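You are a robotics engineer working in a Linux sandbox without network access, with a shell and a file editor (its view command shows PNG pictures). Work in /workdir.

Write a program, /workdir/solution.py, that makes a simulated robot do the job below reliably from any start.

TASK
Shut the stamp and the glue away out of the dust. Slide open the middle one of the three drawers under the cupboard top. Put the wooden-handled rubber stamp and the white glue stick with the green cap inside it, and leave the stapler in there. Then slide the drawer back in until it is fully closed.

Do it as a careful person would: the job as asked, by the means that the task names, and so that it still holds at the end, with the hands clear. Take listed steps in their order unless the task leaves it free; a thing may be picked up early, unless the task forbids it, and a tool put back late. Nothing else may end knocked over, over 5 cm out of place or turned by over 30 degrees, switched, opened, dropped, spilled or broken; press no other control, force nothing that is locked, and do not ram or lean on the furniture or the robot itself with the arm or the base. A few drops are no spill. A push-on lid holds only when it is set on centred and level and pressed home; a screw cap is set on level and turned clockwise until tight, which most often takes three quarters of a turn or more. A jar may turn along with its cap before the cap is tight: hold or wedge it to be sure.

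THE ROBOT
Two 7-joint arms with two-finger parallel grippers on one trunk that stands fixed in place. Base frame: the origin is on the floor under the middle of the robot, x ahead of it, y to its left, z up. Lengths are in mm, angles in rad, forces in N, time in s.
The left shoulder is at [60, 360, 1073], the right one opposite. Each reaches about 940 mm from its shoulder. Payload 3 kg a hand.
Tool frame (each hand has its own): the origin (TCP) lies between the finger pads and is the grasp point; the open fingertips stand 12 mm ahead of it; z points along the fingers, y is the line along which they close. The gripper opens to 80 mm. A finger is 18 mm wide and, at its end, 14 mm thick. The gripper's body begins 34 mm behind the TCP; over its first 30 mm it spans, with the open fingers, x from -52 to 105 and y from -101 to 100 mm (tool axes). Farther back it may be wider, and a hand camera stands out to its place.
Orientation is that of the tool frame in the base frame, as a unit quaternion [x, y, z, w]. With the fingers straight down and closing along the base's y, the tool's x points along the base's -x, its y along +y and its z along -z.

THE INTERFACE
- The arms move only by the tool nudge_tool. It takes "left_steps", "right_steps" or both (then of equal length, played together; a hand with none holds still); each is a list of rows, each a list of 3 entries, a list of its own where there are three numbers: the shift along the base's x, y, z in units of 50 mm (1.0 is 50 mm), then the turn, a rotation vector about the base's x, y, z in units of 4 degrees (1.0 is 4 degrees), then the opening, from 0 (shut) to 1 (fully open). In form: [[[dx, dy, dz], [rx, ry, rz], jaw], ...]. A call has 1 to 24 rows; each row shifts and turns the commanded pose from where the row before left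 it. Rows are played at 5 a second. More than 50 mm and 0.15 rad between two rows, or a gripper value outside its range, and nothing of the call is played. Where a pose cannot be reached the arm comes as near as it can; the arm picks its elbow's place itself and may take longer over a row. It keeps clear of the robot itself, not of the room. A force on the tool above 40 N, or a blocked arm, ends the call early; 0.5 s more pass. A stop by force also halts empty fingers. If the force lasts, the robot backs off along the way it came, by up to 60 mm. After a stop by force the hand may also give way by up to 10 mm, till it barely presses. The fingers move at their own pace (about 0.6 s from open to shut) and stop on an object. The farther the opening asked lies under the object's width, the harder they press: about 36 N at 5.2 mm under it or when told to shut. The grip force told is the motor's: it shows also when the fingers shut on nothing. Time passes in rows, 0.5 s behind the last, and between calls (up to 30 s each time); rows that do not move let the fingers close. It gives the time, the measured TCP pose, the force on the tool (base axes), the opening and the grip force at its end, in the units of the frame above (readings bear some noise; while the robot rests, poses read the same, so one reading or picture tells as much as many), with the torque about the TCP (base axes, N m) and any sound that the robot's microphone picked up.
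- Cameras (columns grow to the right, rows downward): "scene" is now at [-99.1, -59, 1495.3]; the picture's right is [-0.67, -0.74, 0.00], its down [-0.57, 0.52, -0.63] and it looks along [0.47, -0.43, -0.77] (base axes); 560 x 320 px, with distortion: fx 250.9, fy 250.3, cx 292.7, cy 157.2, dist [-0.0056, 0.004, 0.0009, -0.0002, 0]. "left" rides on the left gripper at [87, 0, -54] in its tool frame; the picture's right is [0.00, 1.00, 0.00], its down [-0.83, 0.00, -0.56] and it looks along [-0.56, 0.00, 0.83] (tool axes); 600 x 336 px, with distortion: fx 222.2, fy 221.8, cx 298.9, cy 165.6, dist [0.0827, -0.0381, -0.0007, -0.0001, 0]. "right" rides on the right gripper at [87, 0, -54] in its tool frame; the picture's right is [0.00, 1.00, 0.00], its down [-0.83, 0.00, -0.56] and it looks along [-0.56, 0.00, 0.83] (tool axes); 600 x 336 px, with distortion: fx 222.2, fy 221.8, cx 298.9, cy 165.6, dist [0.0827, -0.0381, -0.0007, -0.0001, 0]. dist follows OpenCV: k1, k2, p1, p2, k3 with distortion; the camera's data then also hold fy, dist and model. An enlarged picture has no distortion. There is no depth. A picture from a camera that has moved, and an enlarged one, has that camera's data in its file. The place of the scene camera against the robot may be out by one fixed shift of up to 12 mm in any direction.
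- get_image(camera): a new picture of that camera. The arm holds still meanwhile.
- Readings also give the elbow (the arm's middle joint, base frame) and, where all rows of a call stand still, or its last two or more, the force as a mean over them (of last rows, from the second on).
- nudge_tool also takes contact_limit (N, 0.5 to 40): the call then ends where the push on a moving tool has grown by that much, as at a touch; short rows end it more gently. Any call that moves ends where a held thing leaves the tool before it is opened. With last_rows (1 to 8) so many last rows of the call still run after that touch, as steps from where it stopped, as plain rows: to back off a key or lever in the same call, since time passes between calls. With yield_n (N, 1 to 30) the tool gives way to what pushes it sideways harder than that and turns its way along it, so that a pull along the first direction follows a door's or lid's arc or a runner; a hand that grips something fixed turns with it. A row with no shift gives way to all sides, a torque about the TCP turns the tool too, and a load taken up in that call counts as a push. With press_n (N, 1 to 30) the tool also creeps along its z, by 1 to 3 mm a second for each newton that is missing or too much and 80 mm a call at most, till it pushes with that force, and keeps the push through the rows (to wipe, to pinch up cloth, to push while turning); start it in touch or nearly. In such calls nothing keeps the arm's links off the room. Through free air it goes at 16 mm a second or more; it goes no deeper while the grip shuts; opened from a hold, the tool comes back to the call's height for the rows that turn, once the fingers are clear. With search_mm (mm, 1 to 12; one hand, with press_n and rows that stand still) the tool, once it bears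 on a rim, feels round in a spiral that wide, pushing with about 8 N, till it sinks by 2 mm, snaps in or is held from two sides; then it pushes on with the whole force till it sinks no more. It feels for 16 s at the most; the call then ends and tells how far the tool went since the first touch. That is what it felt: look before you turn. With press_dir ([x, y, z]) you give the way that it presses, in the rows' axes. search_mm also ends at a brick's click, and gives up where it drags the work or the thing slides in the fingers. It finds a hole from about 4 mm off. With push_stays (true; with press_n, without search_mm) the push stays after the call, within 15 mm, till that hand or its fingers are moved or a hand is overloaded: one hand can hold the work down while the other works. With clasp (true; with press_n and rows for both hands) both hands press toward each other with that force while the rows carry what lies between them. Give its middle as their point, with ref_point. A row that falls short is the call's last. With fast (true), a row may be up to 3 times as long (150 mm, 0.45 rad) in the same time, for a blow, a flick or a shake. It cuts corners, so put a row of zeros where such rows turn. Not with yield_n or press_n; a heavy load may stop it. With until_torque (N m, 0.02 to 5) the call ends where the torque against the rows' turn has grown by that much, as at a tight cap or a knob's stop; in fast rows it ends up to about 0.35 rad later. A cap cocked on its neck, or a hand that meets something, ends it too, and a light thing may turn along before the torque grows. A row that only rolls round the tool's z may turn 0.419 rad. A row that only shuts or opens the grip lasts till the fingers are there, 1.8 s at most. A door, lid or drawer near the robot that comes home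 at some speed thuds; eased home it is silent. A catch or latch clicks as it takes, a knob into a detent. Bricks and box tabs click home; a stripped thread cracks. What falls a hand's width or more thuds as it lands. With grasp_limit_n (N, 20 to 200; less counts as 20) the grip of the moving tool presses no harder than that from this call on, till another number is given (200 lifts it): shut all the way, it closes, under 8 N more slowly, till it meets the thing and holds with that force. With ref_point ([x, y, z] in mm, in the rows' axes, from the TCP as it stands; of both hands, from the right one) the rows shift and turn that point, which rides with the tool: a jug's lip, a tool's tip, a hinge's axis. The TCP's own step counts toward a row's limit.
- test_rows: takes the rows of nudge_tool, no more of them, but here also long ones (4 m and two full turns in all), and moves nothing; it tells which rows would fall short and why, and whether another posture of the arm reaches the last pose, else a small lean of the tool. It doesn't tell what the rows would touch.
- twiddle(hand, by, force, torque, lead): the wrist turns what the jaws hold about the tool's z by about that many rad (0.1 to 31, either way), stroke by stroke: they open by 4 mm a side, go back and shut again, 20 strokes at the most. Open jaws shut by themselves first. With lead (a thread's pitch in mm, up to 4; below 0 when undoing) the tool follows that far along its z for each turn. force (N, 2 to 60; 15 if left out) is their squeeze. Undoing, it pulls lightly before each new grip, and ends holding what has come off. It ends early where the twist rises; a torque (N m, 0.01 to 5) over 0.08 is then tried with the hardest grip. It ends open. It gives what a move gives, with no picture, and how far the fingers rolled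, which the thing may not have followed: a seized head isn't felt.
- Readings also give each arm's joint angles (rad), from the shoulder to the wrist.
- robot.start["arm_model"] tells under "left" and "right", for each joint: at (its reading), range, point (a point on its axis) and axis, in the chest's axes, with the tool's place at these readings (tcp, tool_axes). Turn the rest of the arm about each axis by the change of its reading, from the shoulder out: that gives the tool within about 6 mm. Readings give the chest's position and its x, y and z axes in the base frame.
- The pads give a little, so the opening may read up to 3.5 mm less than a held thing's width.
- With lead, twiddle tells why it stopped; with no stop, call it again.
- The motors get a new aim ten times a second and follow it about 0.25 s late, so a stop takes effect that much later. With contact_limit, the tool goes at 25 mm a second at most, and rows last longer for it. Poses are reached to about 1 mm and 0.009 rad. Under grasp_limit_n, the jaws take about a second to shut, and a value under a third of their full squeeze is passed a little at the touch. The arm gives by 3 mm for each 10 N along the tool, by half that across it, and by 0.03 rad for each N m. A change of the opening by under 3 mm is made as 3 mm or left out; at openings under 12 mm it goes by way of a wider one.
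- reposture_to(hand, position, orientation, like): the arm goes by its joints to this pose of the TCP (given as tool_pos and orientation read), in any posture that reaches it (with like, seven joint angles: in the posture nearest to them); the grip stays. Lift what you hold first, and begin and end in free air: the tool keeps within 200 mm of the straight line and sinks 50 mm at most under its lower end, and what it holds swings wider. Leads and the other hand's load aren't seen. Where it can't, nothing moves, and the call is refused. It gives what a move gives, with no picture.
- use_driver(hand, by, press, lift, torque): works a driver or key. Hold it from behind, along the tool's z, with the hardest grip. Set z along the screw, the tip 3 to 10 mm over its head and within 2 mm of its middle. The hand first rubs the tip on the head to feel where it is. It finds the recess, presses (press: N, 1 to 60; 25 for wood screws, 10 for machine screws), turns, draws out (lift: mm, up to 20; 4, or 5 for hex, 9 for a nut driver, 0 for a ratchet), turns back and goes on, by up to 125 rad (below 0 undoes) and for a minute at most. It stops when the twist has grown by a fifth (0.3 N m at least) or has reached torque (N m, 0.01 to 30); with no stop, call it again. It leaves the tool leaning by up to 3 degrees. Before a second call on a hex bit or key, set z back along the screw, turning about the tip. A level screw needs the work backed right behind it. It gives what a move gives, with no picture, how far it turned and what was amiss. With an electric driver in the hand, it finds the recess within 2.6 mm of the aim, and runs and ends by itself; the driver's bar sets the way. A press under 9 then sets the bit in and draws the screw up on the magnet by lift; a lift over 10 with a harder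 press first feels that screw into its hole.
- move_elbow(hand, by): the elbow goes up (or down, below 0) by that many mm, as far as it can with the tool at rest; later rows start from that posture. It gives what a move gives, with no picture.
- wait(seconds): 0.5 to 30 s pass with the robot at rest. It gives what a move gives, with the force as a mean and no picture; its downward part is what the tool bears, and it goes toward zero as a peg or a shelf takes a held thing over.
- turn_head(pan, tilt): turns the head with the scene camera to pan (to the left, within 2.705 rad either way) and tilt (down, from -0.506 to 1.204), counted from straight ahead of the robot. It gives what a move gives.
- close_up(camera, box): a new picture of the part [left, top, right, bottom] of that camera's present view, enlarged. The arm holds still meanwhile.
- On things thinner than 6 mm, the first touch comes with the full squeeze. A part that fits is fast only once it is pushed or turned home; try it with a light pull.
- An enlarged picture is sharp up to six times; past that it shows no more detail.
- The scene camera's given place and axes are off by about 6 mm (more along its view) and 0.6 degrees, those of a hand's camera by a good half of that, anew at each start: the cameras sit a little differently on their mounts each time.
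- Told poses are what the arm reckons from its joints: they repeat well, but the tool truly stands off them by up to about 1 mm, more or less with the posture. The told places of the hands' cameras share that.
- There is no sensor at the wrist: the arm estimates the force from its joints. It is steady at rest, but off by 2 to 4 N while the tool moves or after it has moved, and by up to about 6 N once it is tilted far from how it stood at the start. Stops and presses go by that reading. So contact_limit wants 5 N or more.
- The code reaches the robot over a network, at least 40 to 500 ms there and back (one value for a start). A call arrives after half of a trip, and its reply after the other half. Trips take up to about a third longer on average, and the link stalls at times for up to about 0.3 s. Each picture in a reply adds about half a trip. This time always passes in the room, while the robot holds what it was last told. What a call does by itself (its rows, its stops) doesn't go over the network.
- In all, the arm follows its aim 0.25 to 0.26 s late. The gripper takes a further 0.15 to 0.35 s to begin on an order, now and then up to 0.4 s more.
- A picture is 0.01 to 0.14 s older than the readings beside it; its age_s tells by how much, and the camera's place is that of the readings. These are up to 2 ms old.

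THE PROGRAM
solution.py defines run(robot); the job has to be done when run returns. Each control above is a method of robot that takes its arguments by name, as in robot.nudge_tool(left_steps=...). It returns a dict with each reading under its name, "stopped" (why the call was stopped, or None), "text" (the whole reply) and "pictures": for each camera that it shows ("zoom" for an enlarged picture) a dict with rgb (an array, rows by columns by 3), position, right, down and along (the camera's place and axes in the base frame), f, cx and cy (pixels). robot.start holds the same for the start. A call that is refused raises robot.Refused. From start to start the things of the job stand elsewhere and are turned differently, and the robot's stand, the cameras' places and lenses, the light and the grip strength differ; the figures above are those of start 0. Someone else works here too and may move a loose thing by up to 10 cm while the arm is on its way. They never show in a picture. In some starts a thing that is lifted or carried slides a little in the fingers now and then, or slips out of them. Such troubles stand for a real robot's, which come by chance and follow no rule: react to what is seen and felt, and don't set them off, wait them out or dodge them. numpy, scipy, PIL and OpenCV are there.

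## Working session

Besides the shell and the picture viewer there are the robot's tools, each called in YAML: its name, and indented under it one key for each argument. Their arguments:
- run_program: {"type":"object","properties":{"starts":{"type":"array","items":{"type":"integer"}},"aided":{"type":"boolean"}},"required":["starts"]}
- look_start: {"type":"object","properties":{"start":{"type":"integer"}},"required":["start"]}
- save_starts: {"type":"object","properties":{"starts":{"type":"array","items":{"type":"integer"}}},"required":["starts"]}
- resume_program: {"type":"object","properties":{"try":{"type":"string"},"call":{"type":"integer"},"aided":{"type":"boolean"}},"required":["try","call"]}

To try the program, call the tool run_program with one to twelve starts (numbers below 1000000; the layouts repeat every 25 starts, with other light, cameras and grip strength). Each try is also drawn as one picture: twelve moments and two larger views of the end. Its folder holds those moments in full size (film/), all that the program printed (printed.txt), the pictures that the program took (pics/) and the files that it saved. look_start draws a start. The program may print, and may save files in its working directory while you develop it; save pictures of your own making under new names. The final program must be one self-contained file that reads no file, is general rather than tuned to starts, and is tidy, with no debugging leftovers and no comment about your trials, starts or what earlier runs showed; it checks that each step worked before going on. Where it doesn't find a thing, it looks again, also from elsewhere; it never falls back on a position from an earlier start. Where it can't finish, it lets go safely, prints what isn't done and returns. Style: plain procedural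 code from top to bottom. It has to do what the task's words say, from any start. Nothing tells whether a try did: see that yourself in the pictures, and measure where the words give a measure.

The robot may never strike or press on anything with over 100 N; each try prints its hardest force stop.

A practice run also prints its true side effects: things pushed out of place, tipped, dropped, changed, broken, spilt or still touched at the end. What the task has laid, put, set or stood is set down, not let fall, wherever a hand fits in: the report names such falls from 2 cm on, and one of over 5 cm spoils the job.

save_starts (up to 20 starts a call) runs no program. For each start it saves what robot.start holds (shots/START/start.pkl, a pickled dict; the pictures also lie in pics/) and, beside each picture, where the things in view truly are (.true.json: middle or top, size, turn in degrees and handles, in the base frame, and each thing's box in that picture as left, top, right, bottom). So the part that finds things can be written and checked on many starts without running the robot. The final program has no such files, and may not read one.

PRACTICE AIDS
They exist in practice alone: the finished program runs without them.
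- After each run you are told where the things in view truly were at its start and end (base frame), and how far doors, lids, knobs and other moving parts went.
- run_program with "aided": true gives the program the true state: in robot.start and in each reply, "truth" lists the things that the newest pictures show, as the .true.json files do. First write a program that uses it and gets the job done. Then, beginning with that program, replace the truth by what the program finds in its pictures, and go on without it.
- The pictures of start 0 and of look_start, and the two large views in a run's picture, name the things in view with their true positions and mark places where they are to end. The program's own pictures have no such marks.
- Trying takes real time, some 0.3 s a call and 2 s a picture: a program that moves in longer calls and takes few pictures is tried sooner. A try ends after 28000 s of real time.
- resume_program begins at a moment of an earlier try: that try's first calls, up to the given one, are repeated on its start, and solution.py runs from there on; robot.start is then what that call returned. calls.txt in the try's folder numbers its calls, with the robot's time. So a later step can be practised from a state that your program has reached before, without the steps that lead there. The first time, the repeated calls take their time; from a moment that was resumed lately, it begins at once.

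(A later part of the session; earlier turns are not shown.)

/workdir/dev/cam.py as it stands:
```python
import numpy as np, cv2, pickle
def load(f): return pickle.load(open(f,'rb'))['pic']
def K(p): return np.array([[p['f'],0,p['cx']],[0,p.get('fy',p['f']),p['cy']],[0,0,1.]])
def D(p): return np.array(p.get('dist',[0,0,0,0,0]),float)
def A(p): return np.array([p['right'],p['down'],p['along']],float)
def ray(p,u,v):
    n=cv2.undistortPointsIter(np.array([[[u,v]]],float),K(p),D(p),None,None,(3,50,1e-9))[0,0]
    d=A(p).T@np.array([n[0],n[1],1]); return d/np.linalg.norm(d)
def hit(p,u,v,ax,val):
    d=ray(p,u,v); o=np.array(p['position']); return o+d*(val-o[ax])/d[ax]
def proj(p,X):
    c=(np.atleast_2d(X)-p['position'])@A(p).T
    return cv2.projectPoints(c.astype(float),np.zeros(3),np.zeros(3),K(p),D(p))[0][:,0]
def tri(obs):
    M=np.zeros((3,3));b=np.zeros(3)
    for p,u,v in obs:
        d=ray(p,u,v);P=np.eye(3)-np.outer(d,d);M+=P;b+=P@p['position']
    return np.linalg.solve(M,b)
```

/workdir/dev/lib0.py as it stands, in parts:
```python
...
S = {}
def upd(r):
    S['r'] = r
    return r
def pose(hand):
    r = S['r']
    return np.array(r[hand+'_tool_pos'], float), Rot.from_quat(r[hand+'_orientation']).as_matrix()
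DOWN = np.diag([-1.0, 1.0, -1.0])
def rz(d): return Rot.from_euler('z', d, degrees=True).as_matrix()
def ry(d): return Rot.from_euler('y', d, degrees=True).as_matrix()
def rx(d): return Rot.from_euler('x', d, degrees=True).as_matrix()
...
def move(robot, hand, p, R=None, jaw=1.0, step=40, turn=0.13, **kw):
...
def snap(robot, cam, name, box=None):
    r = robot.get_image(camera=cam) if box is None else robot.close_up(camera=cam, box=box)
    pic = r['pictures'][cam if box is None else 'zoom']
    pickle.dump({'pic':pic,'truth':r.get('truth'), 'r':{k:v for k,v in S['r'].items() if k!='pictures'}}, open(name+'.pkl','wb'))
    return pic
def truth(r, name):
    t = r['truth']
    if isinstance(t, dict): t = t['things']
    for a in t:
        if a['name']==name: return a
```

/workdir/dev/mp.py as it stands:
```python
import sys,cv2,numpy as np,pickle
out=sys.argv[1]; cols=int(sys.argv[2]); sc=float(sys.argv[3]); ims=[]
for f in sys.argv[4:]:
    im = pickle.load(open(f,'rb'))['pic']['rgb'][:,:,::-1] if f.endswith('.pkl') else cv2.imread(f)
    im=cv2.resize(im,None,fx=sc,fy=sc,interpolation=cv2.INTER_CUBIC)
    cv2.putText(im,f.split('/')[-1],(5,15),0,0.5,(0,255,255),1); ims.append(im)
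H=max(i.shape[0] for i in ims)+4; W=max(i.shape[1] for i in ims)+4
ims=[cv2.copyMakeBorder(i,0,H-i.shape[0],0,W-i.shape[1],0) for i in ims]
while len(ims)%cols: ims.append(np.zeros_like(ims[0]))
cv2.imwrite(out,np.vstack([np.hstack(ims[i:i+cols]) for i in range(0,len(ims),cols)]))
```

```bash
cd /workdir; grep -E "^(move|plan|rep|right_)" runs/005_start15/printed.txt | cut -c1-250; cd runs/005_start15;  python3 ../../dev/mp.py ../../dev/a.png 3 1 s1.pkl s2.pkl r0.pkl r1.pkl r2.pkl r3.pkl r4.pkl r5.pkl r6.pkl
```

```text
move left [ 380  350 1100] -> [ 381.3  350.3 1100. ] ang 0.0 None F [1.4, -1.0, -0.7] open 80.1 q [0.23, -0.764, -0.173, 2.669, -0.126, 1.232, 0.147] t 3.7
move right [ 450 -200 1000] -> [ 450.2 -199.7  999.7] ang 0.28 None F [-0.2, 1.9, 2.8] open 80.1 q [0.119, -0.29, 0.272, 2.573, 0.099, 0.853, 0.316] t 5.4
plan [ 0.45  0.39  0.09  2.42 -2.03  1.12 -2.05] True (138, 'cup', np.int64(7))
rep None [569.4, -204.6, 855.0] [0.464, 0.393, 0.079, 2.416, -2.021, 1.121, -2.054] 9.8
move right [ 619.4 -215.4  726.7] -> [ 619.1 -215.4  725.9] ang 0.34 None F [4.6, 3.7, 6.4] open 40.0 q [0.443, 0.813, 0.028, 2.115, -2.154, 1.147, -1.923] t 12.1
move right [ 679. -245.  705.] -> [ 679.2 -245.3  705.4] ang 0.21 None F [3.0, 6.2, 5.6] open 40.0 q [0.382, 0.927, -0.023, 1.929, -2.213, 1.056, -1.953] t 16.5
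move right [ 679. -245.  705.] -> [ 678.9 -245.2  705.2] ang 0.33 None F [2.4, 5.4, 5.8] open 9.8 q [0.386, 0.929, -0.024, 1.93, -2.22, 1.063, -1.943] t 19.4
right_tool_pos: [678.9, -245.2, 705.2]
right_orientation: [0.652, 0.477, 0.273, 0.522]
right_ft_force: [2.4, 5.7, 5.6]
right_mean force: [2.54, 5.61, 5.76]
right_moment: [-0.23, 0.5, -0.43]
right_opening: 9.8
right_grip_force: 34.5
right_joint angles: [0.386, 0.929, -0.024, 1.93, -2.22, 1.065, -1.943]
right_elbow: [340.9, -248.1, 1196.0]
move right [ 669. -245.  705.] -> [ 669.9 -245.3  705.5] ang 0.17 None F [6.9, 4.7, 5.3] open 9.8 q [0.374, 0.916, -0.003, 1.962, -2.227, 1.084, -1.943] t 22.4
move right [ 629. -245.  705.] -> [ 629.3 -245.5  705.3] ang 0.22 None F [8.8, 3.3, 5.9] open 9.8 q [0.408, 0.869, 0.0, 2.084, -2.218, 1.14, -1.881] t 24.3
move right [ 579. -245.  705.] -> [ 579.2 -245.2  705.5] ang 0.21 None F [11.3, 2.9, 5.9] open 9.8 q [0.45, 0.824, 0.014, 2.22, -2.19, 1.204, -1.815] t 26.5
move right [ 529. -245.  705.] -> [ 528.5 -245.3  705.4] ang 0.21 None F [9.7, 1.6, 6.1] open 9.8 q [0.478, 0.791, 0.052, 2.346, -2.155, 1.281, -1.752] t 28.7
move right [ 479. -245.  705.] -> [ 479.7 -245.5  705.4] ang 0.2 None F [11.7, -0.4, 10.9] open 9.8 q [0.524, 0.775, 0.084, 2.449, -2.107, 1.349, -1.681] t 30.6
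move right [ 429. -245.  705.] -> [ 429.3 -245.3  705.5] ang 0.2 None F [9.9, -1.5, 9.9] open 9.8 q [0.574, 0.77, 0.129, 2.541, -2.033, 1.412, -1.609] t 32.7
move right [ 429.3 -245.3  705.5] -> [ 426.9 -242.6  703. ] ang 0.44 None F [6.2, 3.1, 4.8] open 39.8 q [0.574, 0.775, 0.134, 2.534, -2.021, 1.407, -1.611] t 35.4
move right [ 403.8 -232.6  714.8] -> [ 403.9 -232.6  715. ] ang 0.32 None F [6.5, 5.5, 5.5] open 39.8 q [0.604, 0.735, 0.176, 2.585, -1.967, 1.424, -1.602] t 38.0
move right [ 403.8 -232.6  814.8] -> [ 403.4 -232.9  814.7] ang 0.34 None F [5.7, 5.2, 2.5] open 39.8 q [0.581, 0.346, 0.213, 2.779, -1.885, 1.318, -1.778] t 39.5
move right [ 429.3 -245.3  955.5] -> [ 429.4 -245.   955.5] ang 0.07 None F [5.1, 5.8, 3.4] open 79.8 q [0.504, -0.246, 0.164, 2.915, -1.815, 1.054, -2.192] t 41.2
plan [ 0.21 -0.01  0.01  2.18  0.    0.97  0.22] True (142, 'self')
rep None [578.6, -245.7, 1035.1] [0.276, -0.01, -0.059, 2.178, 0.002, 0.976, 0.218] 45.6
move right [ 579. -245.  905.] -> [ 579.6 -244.5  904.9] ang 0.38 None F [0.2, 2.6, 2.5] open 79.8 q [0.206, 0.202, 0.012, 2.283, -0.007, 0.653, 0.218] t 48.1
move right [ 499. -245.  855.] -> [ 497.8 -244.4  855. ] ang 0.28 None F [1.9, 0.0, 1.8] open 79.8 q [0.229, 0.141, 0.028, 2.56, -0.014, 0.436, 0.271] t 50.3
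move right [579. -95. 855.] -> [579.4 -95.1 855. ] ang 0.41 None F [0.0, 1.3, 1.2] open 79.8 q [0.389, 0.428, 0.082, 2.094, -0.054, 0.627, 0.511] t 52.9
move right [ 579. -245.  905.] -> [ 579.  -244.9  905.4] ang 0.5 None F [1.6, 2.5, 2.0] open 79.8 q [0.188, 0.199, 0.028, 2.288, 0.0, 0.653, 0.211] t 55.3
move right [ 529. -245.  905.] -> [ 529.5 -245.3  905.2] ang 0.35 None F [1.1, 0.8, 3.3] open 79.8 q [-0.058, 0.087, 0.293, 2.454, -0.037, 0.6, -2.705] t 60.8
```

View /workdir/dev/a.png

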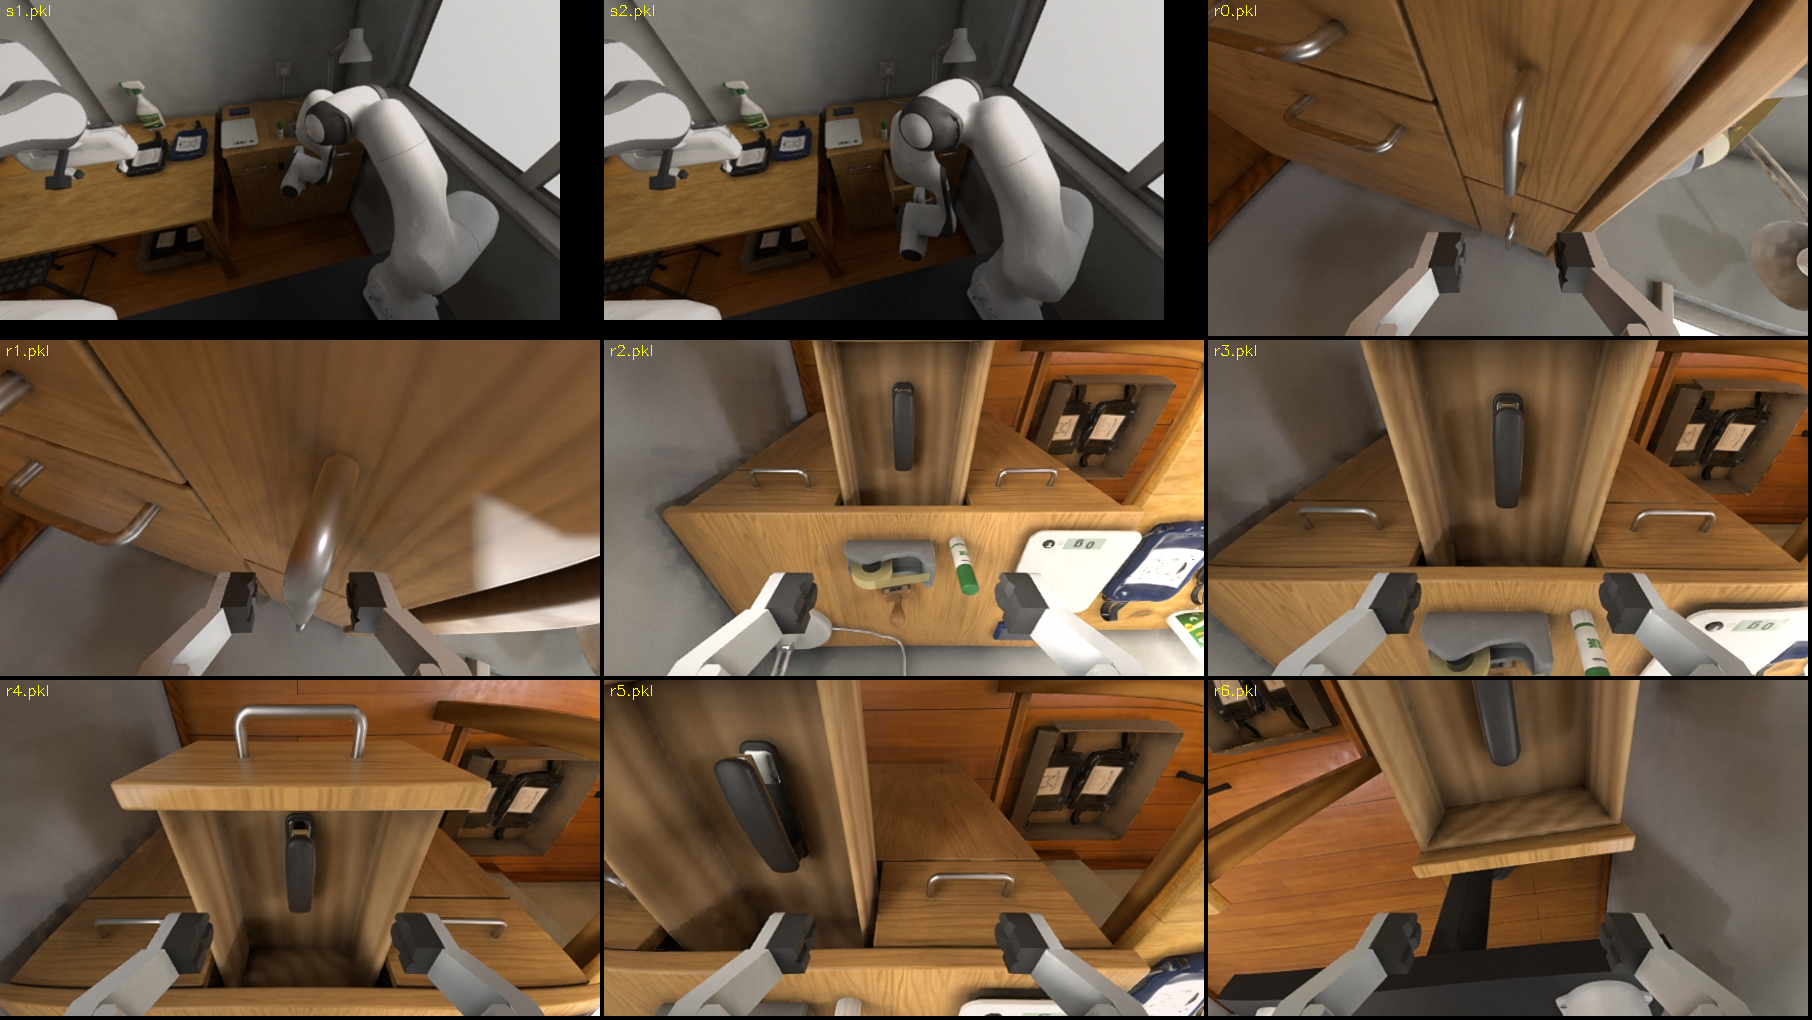

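```bash
cd /workdir; cd runs/005_start15;  python3 ../../dev/mp.py ../../dev/a.png 2 1.5 r3.pkl r4.pkl r5.pkl r6.pkl
```

```text
(no output)
```

View /workdir/dev/a.png

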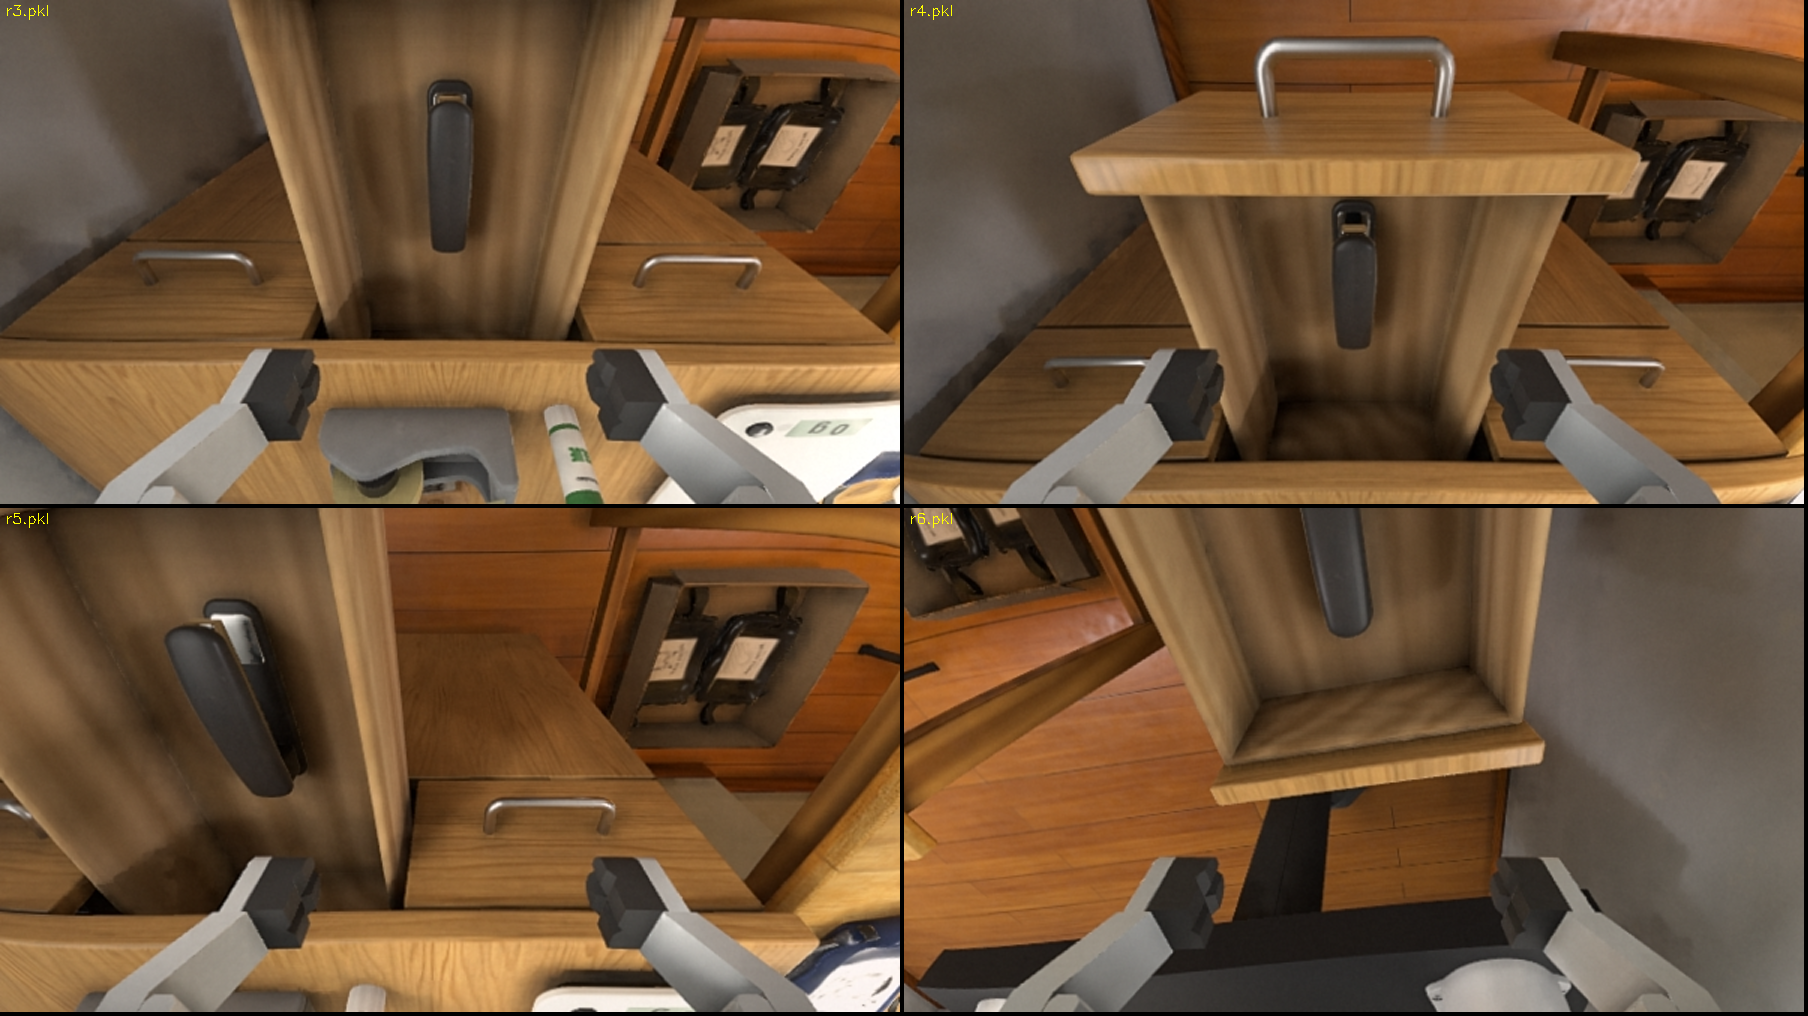

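```bash
cd /workdir; cat > /tmp/m3.py <<'E'
import sys; sys.path.insert(0,'/workdir/dev')
from cam import *
np.set_printoptions(precision=1,suppress=True)
d='runs/005_start15/'
P={n:load(d+n+'.pkl') for n in 'r3 r4 r5 r6'.split()}
def a(n,x,y):
    off={'r3':(0,0),'r4':(904,0),'r5':(0,508),'r6':(904,508)}[n]
    return P[n],(x-off[0]+.5)/1.5-.5,(y-off[1]+.5)/1.5-.5
H=np.array([429,-245,0])
for z in (715,725,735,745):
    print(z,'outer L r3',hit(*a('r3',645,105),2,z)-H,'outer R r3',hit(*a('r3',257,100),2,z)-H,'r5 inner',hit(*a('r5',352,700),2,z)-H,'r5 outer',hit(*a('r5',402,700),2,z)-H,'r6 inner corner',hit(*a('r6',1234,760),2,z)-H,hit(*a('r6',1508,717),2,z)-H)
print('floor corners',hit(*a('r6',1260,703),2,649)-H,hit(*a('r6',1470,668),2,649)-H,hit(*a('r4',1278,402),2,649)-H,hit(*a('r4',1432,405),2,649)-H)
print('panel',tri([a('r4',1072,155),a('r6',1543,762)])-H,tri([a('r4',1086,193),a('r6',1544,742)])-H,tri([a('r4',1640,155),a('r6',1217,805)])-H)
print('stapler nose',tri([a('r3',450,110),a('r4',1354,243),a('r5',190,632),a('r6',1350,625)])-H,'tail',tri([a('r3',448,251),a('r4',1353,348),a('r5',275,795)])-H)
print('under top',hit(*a('r3',450,340),0,705),hit(*a('r3',450,358),0,705),hit(*a('r4',1353,461),0,705))
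E
python3 /tmp/m3.py
```

```text
715 outer L r3 [113.9 130.9 715. ] outer R r3 [ 112.9 -127.4  715. ] r5 inner [153.4  89.4 715. ] r5 outer [153.3 120.5 715. ] r6 inner corner [ 37.5 118.3 715. ] [  39.9 -115.8  715. ]
725 outer L r3 [111.9 125.6 725. ] outer R r3 [ 110.9 -122.2  725. ] r5 inner [148.8  92.4 725. ] r5 outer [148.8 122.  725. ] r6 inner corner [ 43.6 112.8 725. ] [  45.9 -111.7  725. ]
735 outer L r3 [109.9 120.2 735. ] outer R r3 [ 108.9 -117.   735. ] r5 inner [144.3  95.5 735. ] r5 outer [144.2 123.5 735. ] r6 inner corner [ 49.7 107.3 735. ] [  51.9 -107.6  735. ]
745 outer L r3 [107.8 114.8 745. ] outer R r3 [ 106.9 -111.8  745. ] r5 inner [139.7  98.6 745. ] r5 outer [139.7 125.  745. ] r6 inner corner [ 55.8 101.8 745. ] [  57.9 -103.6  745. ]
floor corners [ 59.5 102.9 649. ] [  59.6 -104.   649. ] [ 409.8 -100.8  649. ] [416.6 106.5 649. ]
panel [  32.4 -118.8  767.5] [  49.  -118.1  768.7] [ 32.2 117.7 768.7]
stapler nose [122.5  -1.1 695.6] tail [254.9   0.3 686.3]
under top [ 705.  -242.8  779.3] [ 705.  -242.8  796.4] [ 705.  -245.1  779.8]
```

```bash
cd /workdir; cat > dev/e4.py <<'E'
def zoom_at(robot,cam,name,X,half):
    p=snap(robot,cam,name+'_full')
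    c=(np.array(X)-p['position'])@np.array([p['right'],p['down'],p['along']]).T
    u=p['cx']+p['f']*c[0]/c[2];v=p['cy']+p['f']*c[1]/c[2];w=p['f']*half/c[2]
    H,W=p['rgb'].shape[:2]
    snap(robot,cam,name,box=[max(0,int(u-w*1.78)),max(0,int(v-w)),min(W,int(u+w*1.78)),min(H,int(v+w))])
def run(robot):
    r = upd(robot.start)
    h = np.array(truth(r,'middle cupboard drawer')['handles'][0])
    st=np.array(truth(r,'rubber stamp')['centre']); gl=np.array(truth(r,'glue stick')['centre'])
    move(robot,'left',[380,300,1100])
    move(robot,'right',[400,-200,1100])
    move(robot,'right',[380,-150,1100], rz(90)@DOWN)
    move(robot,'left',[380,140,1085], rx(-56)@rz(-90)@DOWN)
    zoom_at(robot,'left','h0',[380,-150,1140],75)
    move(robot,'right',[380,-150,1100], DOWN)
    zoom_at(robot,'left','h1',[360,-150,1140],75)
    move(robot,'left',[380,300,1100],DOWN)
    move(robot,'right',[470,-100,900])
    move(robot,'right',[470,-110,790], rz(35)@DOWN)
    zoom_at(robot,'right','st0',st,50)
    move(robot,'right',[470,-110,900], rz(35)@DOWN)
    move(robot,'right',[470,50,900], rz(-35)@DOWN)
    move(robot,'right',[470,50,790], rz(-35)@DOWN)
    zoom_at(robot,'right','st1',st,50)
    zoom_at(robot,'right','gl',gl,60)
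    move(robot,'right',[470,50,950], DOWN)
    move(robot,'right',st+[0,0,120], DOWN)
    zoom_at(robot,'right','st2',st,55)
    move(robot,'right',st+[0,0,26], DOWN,step=20)
    snap(robot,'right','g0')
    move(robot,'right',st+[0,0,26], DOWN,jaw=0); upd(robot.wait(seconds=1))
    move(robot,'right',st+[0,0,60], DOWN,jaw=0,step=10)
    snap(robot,'right','g1'); print(truth(S['r'],'rubber stamp'))
    r=move(robot,'right',st+[0,0,34], DOWN,jaw=0,step=10)
    r=move(robot,'right',st+[0,0,15], DOWN,jaw=0,step=1,contact_limit=6); print(r['text'])
    move(robot,'right',pose('right')[0], DOWN,jaw=1); upd(robot.wait(seconds=1))
    move(robot,'right',st+[0,0,150], DOWN)
    for p,R in [([700,-200,1000],DOWN),([700,-200,1000],rz(-90)@DOWN),([450,-250,900],rz(-90)@DOWN),([450,-250,1000],rz(90)@DOWN),([600,-150,1050],rz(170)@DOWN),([800,-100,1020],ry(-30)@rz(180)@DOWN),([880,-100,1000],ry(-40)@rz(180)@DOWN),([450,-200,950],rz(90)@DOWN),([350,-300,1200],DOWN)]:
        move(robot,'right',p,R)
E
cat /tmp/k.py dev/lib0.py dev/e4.py > solution.py
```

```text
(no output)
```

run_program:
  starts: [9]
  aided: true

```text
start 9: the program crashed; ended at 27 s after 14 calls; force stops 0; side effects: none; picture: runs/006_start9/film.png
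truly, at the start (base frame, mm): middle cupboard drawer middle [711.0, -195.0, 685.0], slid to 0.0 (shut 0.0, open 290.0); rubber stamp middle [585.0, -27.0, 839.0], turned -125.0 degrees; glue stick middle [825.0, -84.0, 848.0], turned -40.0 degrees; parcel scale tare button middle [604.0, 52.0, 819.0], slid to -0.0 (shut 0.0, open 2.0); parcel scale middle [690.0, 107.0, 809.0], turned -90.0 degrees; tape dispenser middle [640.0, -220.0, 836.0], turned -90.0 degrees; desk lamp middle [781.0, -450.0, 1028.0], turned -90.0 degrees; left cupboard drawer middle [709.0, 38.0, 685.0], slid to 0.0 (shut 0.0, open 290.0); desk lamp switch middle [853.0, -497.0, 822.0], slid to -0.0 (shut 0.0, open 2.0); right cupboard drawer middle [708.0, -429.0, 685.0], slid to 0.0 (shut 0.0, open 290.0)
truly, at the end (base frame, mm): middle cupboard drawer middle [711.0, -195.0, 685.0], slid to 0.0 (shut 0.0, open 290.0); rubber stamp middle [585.0, -27.0, 839.0], turned -125.0 degrees; glue stick middle [825.0, -84.0, 848.0], turned -40.0 degrees; tape dispenser middle [640.0, -220.0, 836.0], turned -90.0 degrees; left cupboard drawer middle [709.0, 38.0, 685.0], slid to 0.0 (shut 0.0, open 290.0); parcel scale middle [690.0, 107.0, 809.0], turned -90.0 degrees; right cupboard drawer middle [708.0, -429.0, 685.0], slid to 0.0 (shut 0.0, open 290.0)
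truly, parts that move: middle cupboard drawer slides from 0 (shut) to 290 (open) mm: 0 at the start, 0 to 0 on the way, 0 at the end; parcel scale tare button slides from 0 (shut) to 2 (open) mm: -0 at the start, -0 to -0 on the way, -0 at the end; left cupboard drawer slides from 0 (shut) to 290 (open) mm: 0 at the start, 0 to 0 on the way, 0 at the end; desk lamp switch slides from 0 (shut) to 2 (open) mm: -0 at the start, -0 to -0 on the way, -0 at the end; right cupboard drawer slides from 0 (shut) to 290 (open) mm: 0 at the start, 0 to 0 on the way, 0 at the end
move left [ 380  300 1100] -> [ 379.5  299.7 1099.9] ang 0.38 None F [0.1, 0.8, -0.4] open 80.0 q [0.293, -0.744, -0.094, 2.663, -0.061, 1.218, 0.246] t 2.1
move right [ 400 -200 1100] -> [ 400.  -200.3 1099.6] ang 0.28 None F [1.3, 1.9, -0.1] open 80.0 q [0.175, -0.574, 0.237, 2.539, 0.136, 1.168, 0.323] t 4.3
move right [ 380 -150 1100] -> [ 380.7 -148.8 1100.3] ang 0.35 None F [1.1, 1.6, -2.9] open 80.0 q [0.538, -0.527, 0.042, 2.515, 0.021, 1.159, -1.009] t 7.8
move left [ 380  140 1085] -> [ 380.8  140.  1084. ] ang 0.22 None F [0.3, 1.5, -0.8] open 80.0 q [1.264, -1.033, -0.974, 2.889, 0.155, 0.508, -1.283] t 11.7
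move right [ 380 -150 1100] -> [ 379.4 -150.6 1099.8] ang 0.32 None F [2.4, 2.7, -1.8] open 80.0 q [0.232, -0.565, 0.309, 2.522, 0.18, 1.168, 0.421] t 16.5
move left [ 380  300 1100] -> [ 380.6  300.  1100.5] ang 0.26 None F [-2.1, -1.8, 0.4] open 80.0 q [0.286, -0.74, -0.087, 2.66, -0.063, 1.216, 0.241] t 21.5
move right [ 470 -100  900] -> [ 469.9 -100.   901.2] ang 0.34 None F [3.8, 2.5, -2.2] open 80.0 q [0.162, 0.108, 0.396, 2.447, -0.077, 0.595, 0.614] t 23.6
move right [ 470 -110  790] -> [ 470.1 -109.7  789. ] ang 0.12 None F [1.4, -0.1, -1.2] open 80.0 q [0.161, 0.412, 0.326, 2.429, -0.386, 0.344, 0.215] t 25.5
Traceback (most recent call last):
  File "solution.py", line 123, in run
    zoom_at(robot,'right','st0',st,50)
    ~~~~~~~^^^^^^^^^^^^^^^^^^^^^^^^^^^
  File "solution.py", line 108, in zoom_at
    snap(robot,cam,name,box=[max(0,int(u-w*1.78)),max(0,int(v-w)),min(W,int(u+w*1.78)),min(H,int(v+w))])
    ~~~~^^^^^^^^^^^^^^^^^^^^^^^^^^^^^^^^^^^^^^^^^^^^^^^^^^^^^^^^^^^^^^^^^^^^^^^^^^^^^^^^^^^^^^^^^^^^^^^^
  File "solution.py", line 94, in snap
    r = robot.get_image(camera=cam) if box is None else robot.close_up(camera=cam, box=box)
                                                        ~~~~~~~~~~~~~~^^^^^^^^^^^^^^^^^^^^^
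Refused: 396 is not a number from 0 to 336
```

```bash
cd /workdir; python3 - <<'E'
s=open('dev/e4.py').read()
a=s.index("    move(robot,'right',[470,-100,900])"); b=s.index("    move(robot,'right',st+[0,0,120], DOWN)")
s=s[:a]+"""    move(robot,'right',[380,-300,1100])
    move(robot,'left',[500,30,1000],rz(-34)@ry(-35)@DOWN)
    move(robot,'left',[500,30,875],rz(-34)@ry(-40)@DOWN)
    zoom_at(robot,'left','st0',st,50)
    zoom_at(robot,'left','gl',gl,60)
    move(robot,'left',[530,60,950],rz(-58)@ry(-30)@DOWN)
    zoom_at(robot,'left','st1',st,55)
    move(robot,'left',[380,300,1100],DOWN)
    move(robot,'right',[470,-100,1000], DOWN)
"""+s[b:]
open('dev/e4.py','w').write(s)
E
cat /tmp/k.py dev/lib0.py dev/e4.py > solution.py
```

```text
(no output)
```

run_program:
  starts: [9]
  aided: true

```text
start 9: the program ran to its end; ended at 82 s after 46 calls; force stops 0; side effects: none; picture: runs/007_start9/film.png
truly, at the start (base frame, mm): middle cupboard drawer middle [711.0, -195.0, 685.0], slid to 0.0 (shut 0.0, open 290.0); rubber stamp middle [585.0, -27.0, 839.0], turned -125.0 degrees; glue stick middle [825.0, -84.0, 848.0], turned -40.0 degrees; parcel scale tare button middle [604.0, 52.0, 819.0], slid to -0.0 (shut 0.0, open 2.0); parcel scale middle [690.0, 107.0, 809.0], turned -90.0 degrees; tape dispenser middle [640.0, -220.0, 836.0], turned -90.0 degrees; desk lamp middle [781.0, -450.0, 1028.0], turned -90.0 degrees; left cupboard drawer middle [709.0, 38.0, 685.0], slid to 0.0 (shut 0.0, open 290.0); desk lamp switch middle [853.0, -497.0, 822.0], slid to -0.0 (shut 0.0, open 2.0); right cupboard drawer middle [708.0, -429.0, 685.0], slid to 0.0 (shut 0.0, open 290.0)
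truly, at the end (base frame, mm): middle cupboard drawer middle [711.0, -195.0, 685.0], slid to 0.0 (shut 0.0, open 290.0); rubber stamp middle [586.0, -26.0, 839.0], turned -124.0 degrees; glue stick middle [825.0, -84.0, 848.0], turned -40.0 degrees; parcel scale tare button middle [604.0, 52.0, 819.0], slid to -0.0 (shut 0.0, open 2.0); parcel scale middle [690.0, 107.0, 809.0], turned -90.0 degrees; left cupboard drawer middle [709.0, 38.0, 685.0], slid to 0.0 (shut 0.0, open 290.0); tape dispenser middle [640.0, -220.0, 836.0], turned -90.0 degrees; owl pouch middle [727.0, 336.0, 759.0], its own corners [[614.0, 418.0, 762.0], [609.0, 272.0, 766.0], [649.0, 247.0, 761.0], [914.0, 331.0, 762.0]], 98% lying open; ink pad middle [900.0, 80.0, 807.0], turned -90.0 degrees
truly, parts that move: middle cupboard drawer slides from 0 (shut) to 290 (open) mm: 0 at the start, 0 to 0 on the way, 0 at the end; parcel scale tare button slides from 0 (shut) to 2 (open) mm: -0 at the start, -0 to -0 on the way, -0 at the end; left cupboard drawer slides from 0 (shut) to 290 (open) mm: 0 at the start, 0 to 0 on the way, 0 at the end; desk lamp switch slides from 0 (shut) to 2 (open) mm: -0 at the start, -0 to -0 on the way, -0 at the end; right cupboard drawer slides from 0 (shut) to 290 (open) mm: 0 at the start, 0 to 0 on the way, 0 at the end
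 0.2
left_joint angles: [0.691, 0.295, -0.382, 2.005, -2.416, -0.578, 2.042]
left_elbow: [207.0, 278.0, 1353.0]
right_tool_pos: [585.0, -26.4, 864.2]
right_orientation: [0.003, 1.0, 0.001, -0.002]
right_ft_force: [1.0, 1.9, -0.7]
right_moment: [-0.06, 0.1, -0.07]
right_opening: 30.0
right_grip_force: 25.8
right_joint angles: [0.288, 0.518, 0.29, 1.936, -0.213, 0.717, 0.709]
right_elbow: [268.9, -273.1, 1308.1]
right joints allow a turn about the tool's z of: [1.745, -4.887]
chest position: [0.0, -0.1, 1073.0]
chest axes: [[1.0, 0.0, 0.0], [0.0, 1.0, 0.0], [0.0, 0.0, 1.0]]
head pan, tilt: [-0.597, 0.927]
stopped in row 12 (right hand): the force on the tool changed by as much as was asked; the commanded pose now lies on the row's line, as far along as the tool got
move right [585.  -26.4 864.2] -> [584.9 -26.4 864.3] ang 0.38 None F [0.5, 2.2, -1.4] open 79.4 q [0.29, 0.515, 0.288, 1.943, -0.22, 0.707, 0.707] t 55.9
move right [585. -27. 989.] -> [584.5 -27.  989.5] ang 0.28 None F [1.4, 0.0, 0.6] open 79.4 q [0.257, 0.316, 0.333, 1.883, -0.12, 0.963, 0.642] t 59.6
move right [ 700 -200 1000] -> [ 700.2 -199.5 1000.2] ang 0.28 None F [0.4, 1.3, 0.5] open 79.4 q [0.054, 0.41, 0.22, 1.703, -0.103, 1.038, 0.305] t 61.7
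move right [ 700 -200 1000] -> [ 700.1 -199.8 1000. ] ang 0.34 None F [1.3, 3.8, -2.2] open 79.4 q [0.255, 0.403, -0.009, 1.702, 0.002, 1.038, 1.82] t 65.2
move right [ 450 -250  900] -> [ 450.1 -250.6  899.1] ang 0.3 None F [4.0, 1.0, -1.0] open 79.4 q [0.269, -0.098, 0.005, 2.709, -0.003, 0.527, 1.852] t 67.5
move right [ 450 -250 1000] -> [ 449.9 -252.1  936.9] ang 113.07 None F [1.0, 0.2, -3.6] open 79.4 q [-1.251, -1.721, 1.354, 2.557, 1.475, 1.815, 2.077] t 72.0
move right [ 600 -150 1050] -> [ 452.2 -252.4  938.9] ang 33.18 None F [1.6, 1.5, -3.2] open 79.4 q [-1.26, -1.717, 1.349, 2.548, 1.471, 1.817, 2.075] t 73.2
move right [ 800 -100 1020] -> [ 461.5 -251.5  941.5] ang 37.12 None F [0.5, 1.2, -4.2] open 79.4 q [-1.29, -1.719, 1.342, 2.527, 1.491, 1.827, 2.07] t 74.3
move right [ 880 -100 1000] -> [ 467.8 -250.8  942.4] ang 44.94 None F [0.5, 2.0, -3.1] open 79.4 q [-1.302, -1.716, 1.342, 2.513, 1.496, 1.819, 2.075] t 75.4
move right [ 450 -200  950] -> [ 467.5 -250.7  942.5] ang 113.07 None F [0.4, 1.8, -2.7] open 79.4 q [-1.302, -1.716, 1.342, 2.515, 1.496, 1.819, 2.073] t 76.5
move right [ 350 -300 1200] -> [ 350.3 -299.5 1200. ] ang 0.16 None F [0.4, 2.1, -1.0] open 79.4 q [-0.763, -1.08, 0.565, 2.423, 0.499, 1.709, -0.398] t 81.9
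```

```bash
cd /workdir; cd runs/007_start9; grep -vE "^(left|chest|head|right_(elb|or|mom))" printed.txt | cut -c1-260 | tail -32;  python3 ../../dev/mp.py ../../dev/a.png 3 1 h0.pkl h1.pkl gl.pkl st0.pkl st1.pkl st2.pkl st2_full.pkl g0.pkl g1.pkl
```

```text
move right [ 380 -300 1100] -> [ 380.7 -300.7 1099.4] ang 0.32 None F [1.3, 1.9, -1.8] open 80.0 q [0.112, -0.738, 0.058, 2.663, 0.049, 1.213, 0.133] t 23.0
move left [ 500   30 1000] -> [500.   30.1 999.4] ang 0.36 None F [-1.1, 1.3, -1.1] open 80.0 q [0.377, -0.021, 0.211, 2.555, -0.363, -0.002, 0.361] t 25.7
move left [500  30 875] -> [499.6  30.3 875.5] ang 0.13 None F [-0.2, -0.7, 0.2] open 80.0 q [-0.264, 0.45, 0.789, 2.269, -2.34, 0.229, 2.059] t 28.2
move left [530  60 950] -> [530.1  60.  949.7] ang 0.56 None F [-1.2, 1.3, 0.6] open 80.0 q [0.574, 0.38, -0.257, 1.948, -2.279, -0.557, 1.796] t 32.9
move left [ 380  300 1100] -> [511.8  89.1 966.3] ang 56.97 None F [-0.9, -0.6, -1.2] open 80.0 q [0.689, 0.295, -0.38, 2.005, -2.416, -0.576, 2.04] t 35.5
move right [ 470 -100 1000] -> [469.6 -99.7 999.9] ang 0.54 None F [0.3, 1.4, -1.0] open 80.0 q [0.202, -0.096, 0.361, 2.37, 0.044, 0.869, 0.539] t 37.9
move right [585. -27. 959.] -> [585.2 -26.8 959.4] ang 0.43 None F [1.3, 1.2, -1.0] open 80.0 q [0.248, 0.361, 0.342, 1.906, -0.148, 0.902, 0.667] t 39.6
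move right [585. -27. 865.] -> [585.6 -27.5 865.3] ang 0.62 None F [1.3, 3.0, -0.4] open 80.0 q [0.283, 0.513, 0.293, 1.948, -0.223, 0.702, 0.705] t 42.8
move right [585. -27. 865.] -> [584.3 -26.7 864.2] ang 0.4 None F [1.9, 2.3, -1.8] open 30.0 q [0.288, 0.517, 0.291, 1.941, -0.225, 0.714, 0.712] t 45.1
move right [585. -27. 899.] -> [585.6 -27.2 900. ] ang 0.32 None F [1.2, 2.9, -2.2] open 30.0 q [0.271, 0.456, 0.311, 1.932, -0.188, 0.785, 0.682] t 48.7
{'name': 'rubber stamp', 'centre': [586.0, -27.0, 875.0], 'size': [62.0, 32.0, 78.0], 'yaw': -125.0, 'tilt': 0, 'foot_top_z': [835.0, 914.0], 'handles': [[586.0, -27.0, 896.0]]}
move right [585. -27. 873.] -> [584.5 -26.3 872.9] ang 0.41 None F [1.0, 1.3, -2.0] open 30.0 q [0.284, 0.503, 0.295, 1.937, -0.206, 0.735, 0.705] t 50.9
move right [585. -27. 854.] -> [585.  -26.4 864.2] ang 0.43 stopped in row 12 (right hand): the force on the tool changed by as much as was asked; the commanded pose now lies on the row's line, as far along as the tool got F [1.0, 1.9, -0.7] open 30.0 q [0.288
time: 54.2
right_tool_pos: [585.0, -26.4, 864.2]
right_ft_force: [1.0, 1.9, -0.7]
right_opening: 30.0
right_grip_force: 25.8
right_joint angles: [0.288, 0.518, 0.29, 1.936, -0.213, 0.717, 0.709]
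right joints allow a turn about the tool's z of: [1.745, -4.887]
stopped in row 12 (right hand): the force on the tool changed by as much as was asked; the commanded pose now lies on the row's line, as far along as the tool got
move right [585.  -26.4 864.2] -> [584.9 -26.4 864.3] ang 0.38 None F [0.5, 2.2, -1.4] open 79.4 q [0.29, 0.515, 0.288, 1.943, -0.22, 0.707, 0.707] t 55.9
move right [585. -27. 989.] -> [584.5 -27.  989.5] ang 0.28 None F [1.4, 0.0, 0.6] open 79.4 q [0.257, 0.316, 0.333, 1.883, -0.12, 0.963, 0.642] t 59.6
move right [ 700 -200 1000] -> [ 700.2 -199.5 1000.2] ang 0.28 None F [0.4, 1.3, 0.5] open 79.4 q [0.054, 0.41, 0.22, 1.703, -0.103, 1.038, 0.305] t 61.7
move right [ 700 -200 1000] -> [ 700.1 -199.8 1000. ] ang 0.34 None F [1.3, 3.8, -2.2] open 79.4 q [0.255, 0.403, -0.009, 1.702, 0.002, 1.038, 1.82] t 65.2
move right [ 450 -250  900] -> [ 450.1 -250.6  899.1] ang 0.3 None F [4.0, 1.0, -1.0] open 79.4 q [0.269, -0.098, 0.005, 2.709, -0.003, 0.527, 1.852] t 67.5
move right [ 450 -250 1000] -> [ 449.9 -252.1  936.9] ang 113.07 None F [1.0, 0.2, -3.6] open 79.4 q [-1.251, -1.721, 1.354, 2.557, 1.475, 1.815, 2.077] t 72.0
move right [ 600 -150 1050] -> [ 452.2 -252.4  938.9] ang 33.18 None F [1.6, 1.5, -3.2] open 79.4 q [-1.26, -1.717, 1.349, 2.548, 1.471, 1.817, 2.075] t 73.2
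move right [ 800 -100 1020] -> [ 461.5 -251.5  941.5] ang 37.12 None F [0.5, 1.2, -4.2] open 79.4 q [-1.29, -1.719, 1.342, 2.527, 1.491, 1.827, 2.07] t 74.3
move right [ 880 -100 1000] -> [ 467.8 -250.8  942.4] ang 44.94 None F [0.5, 2.0, -3.1] open 79.4 q [-1.302, -1.716, 1.342, 2.513, 1.496, 1.819, 2.075] t 75.4
move right [ 450 -200  950] -> [ 467.5 -250.7  942.5] ang 113.07 None F [0.4, 1.8, -2.7] open 79.4 q [-1.302, -1.716, 1.342, 2.515, 1.496, 1.819, 2.073] t 76.5
move right [ 350 -300 1200] -> [ 350.3 -299.5 1200. ] ang 0.16 None F [0.4, 2.1, -1.0] open 79.4 q [-0.763, -1.08, 0.565, 2.423, 0.499, 1.709, -0.398] t 81.9
```

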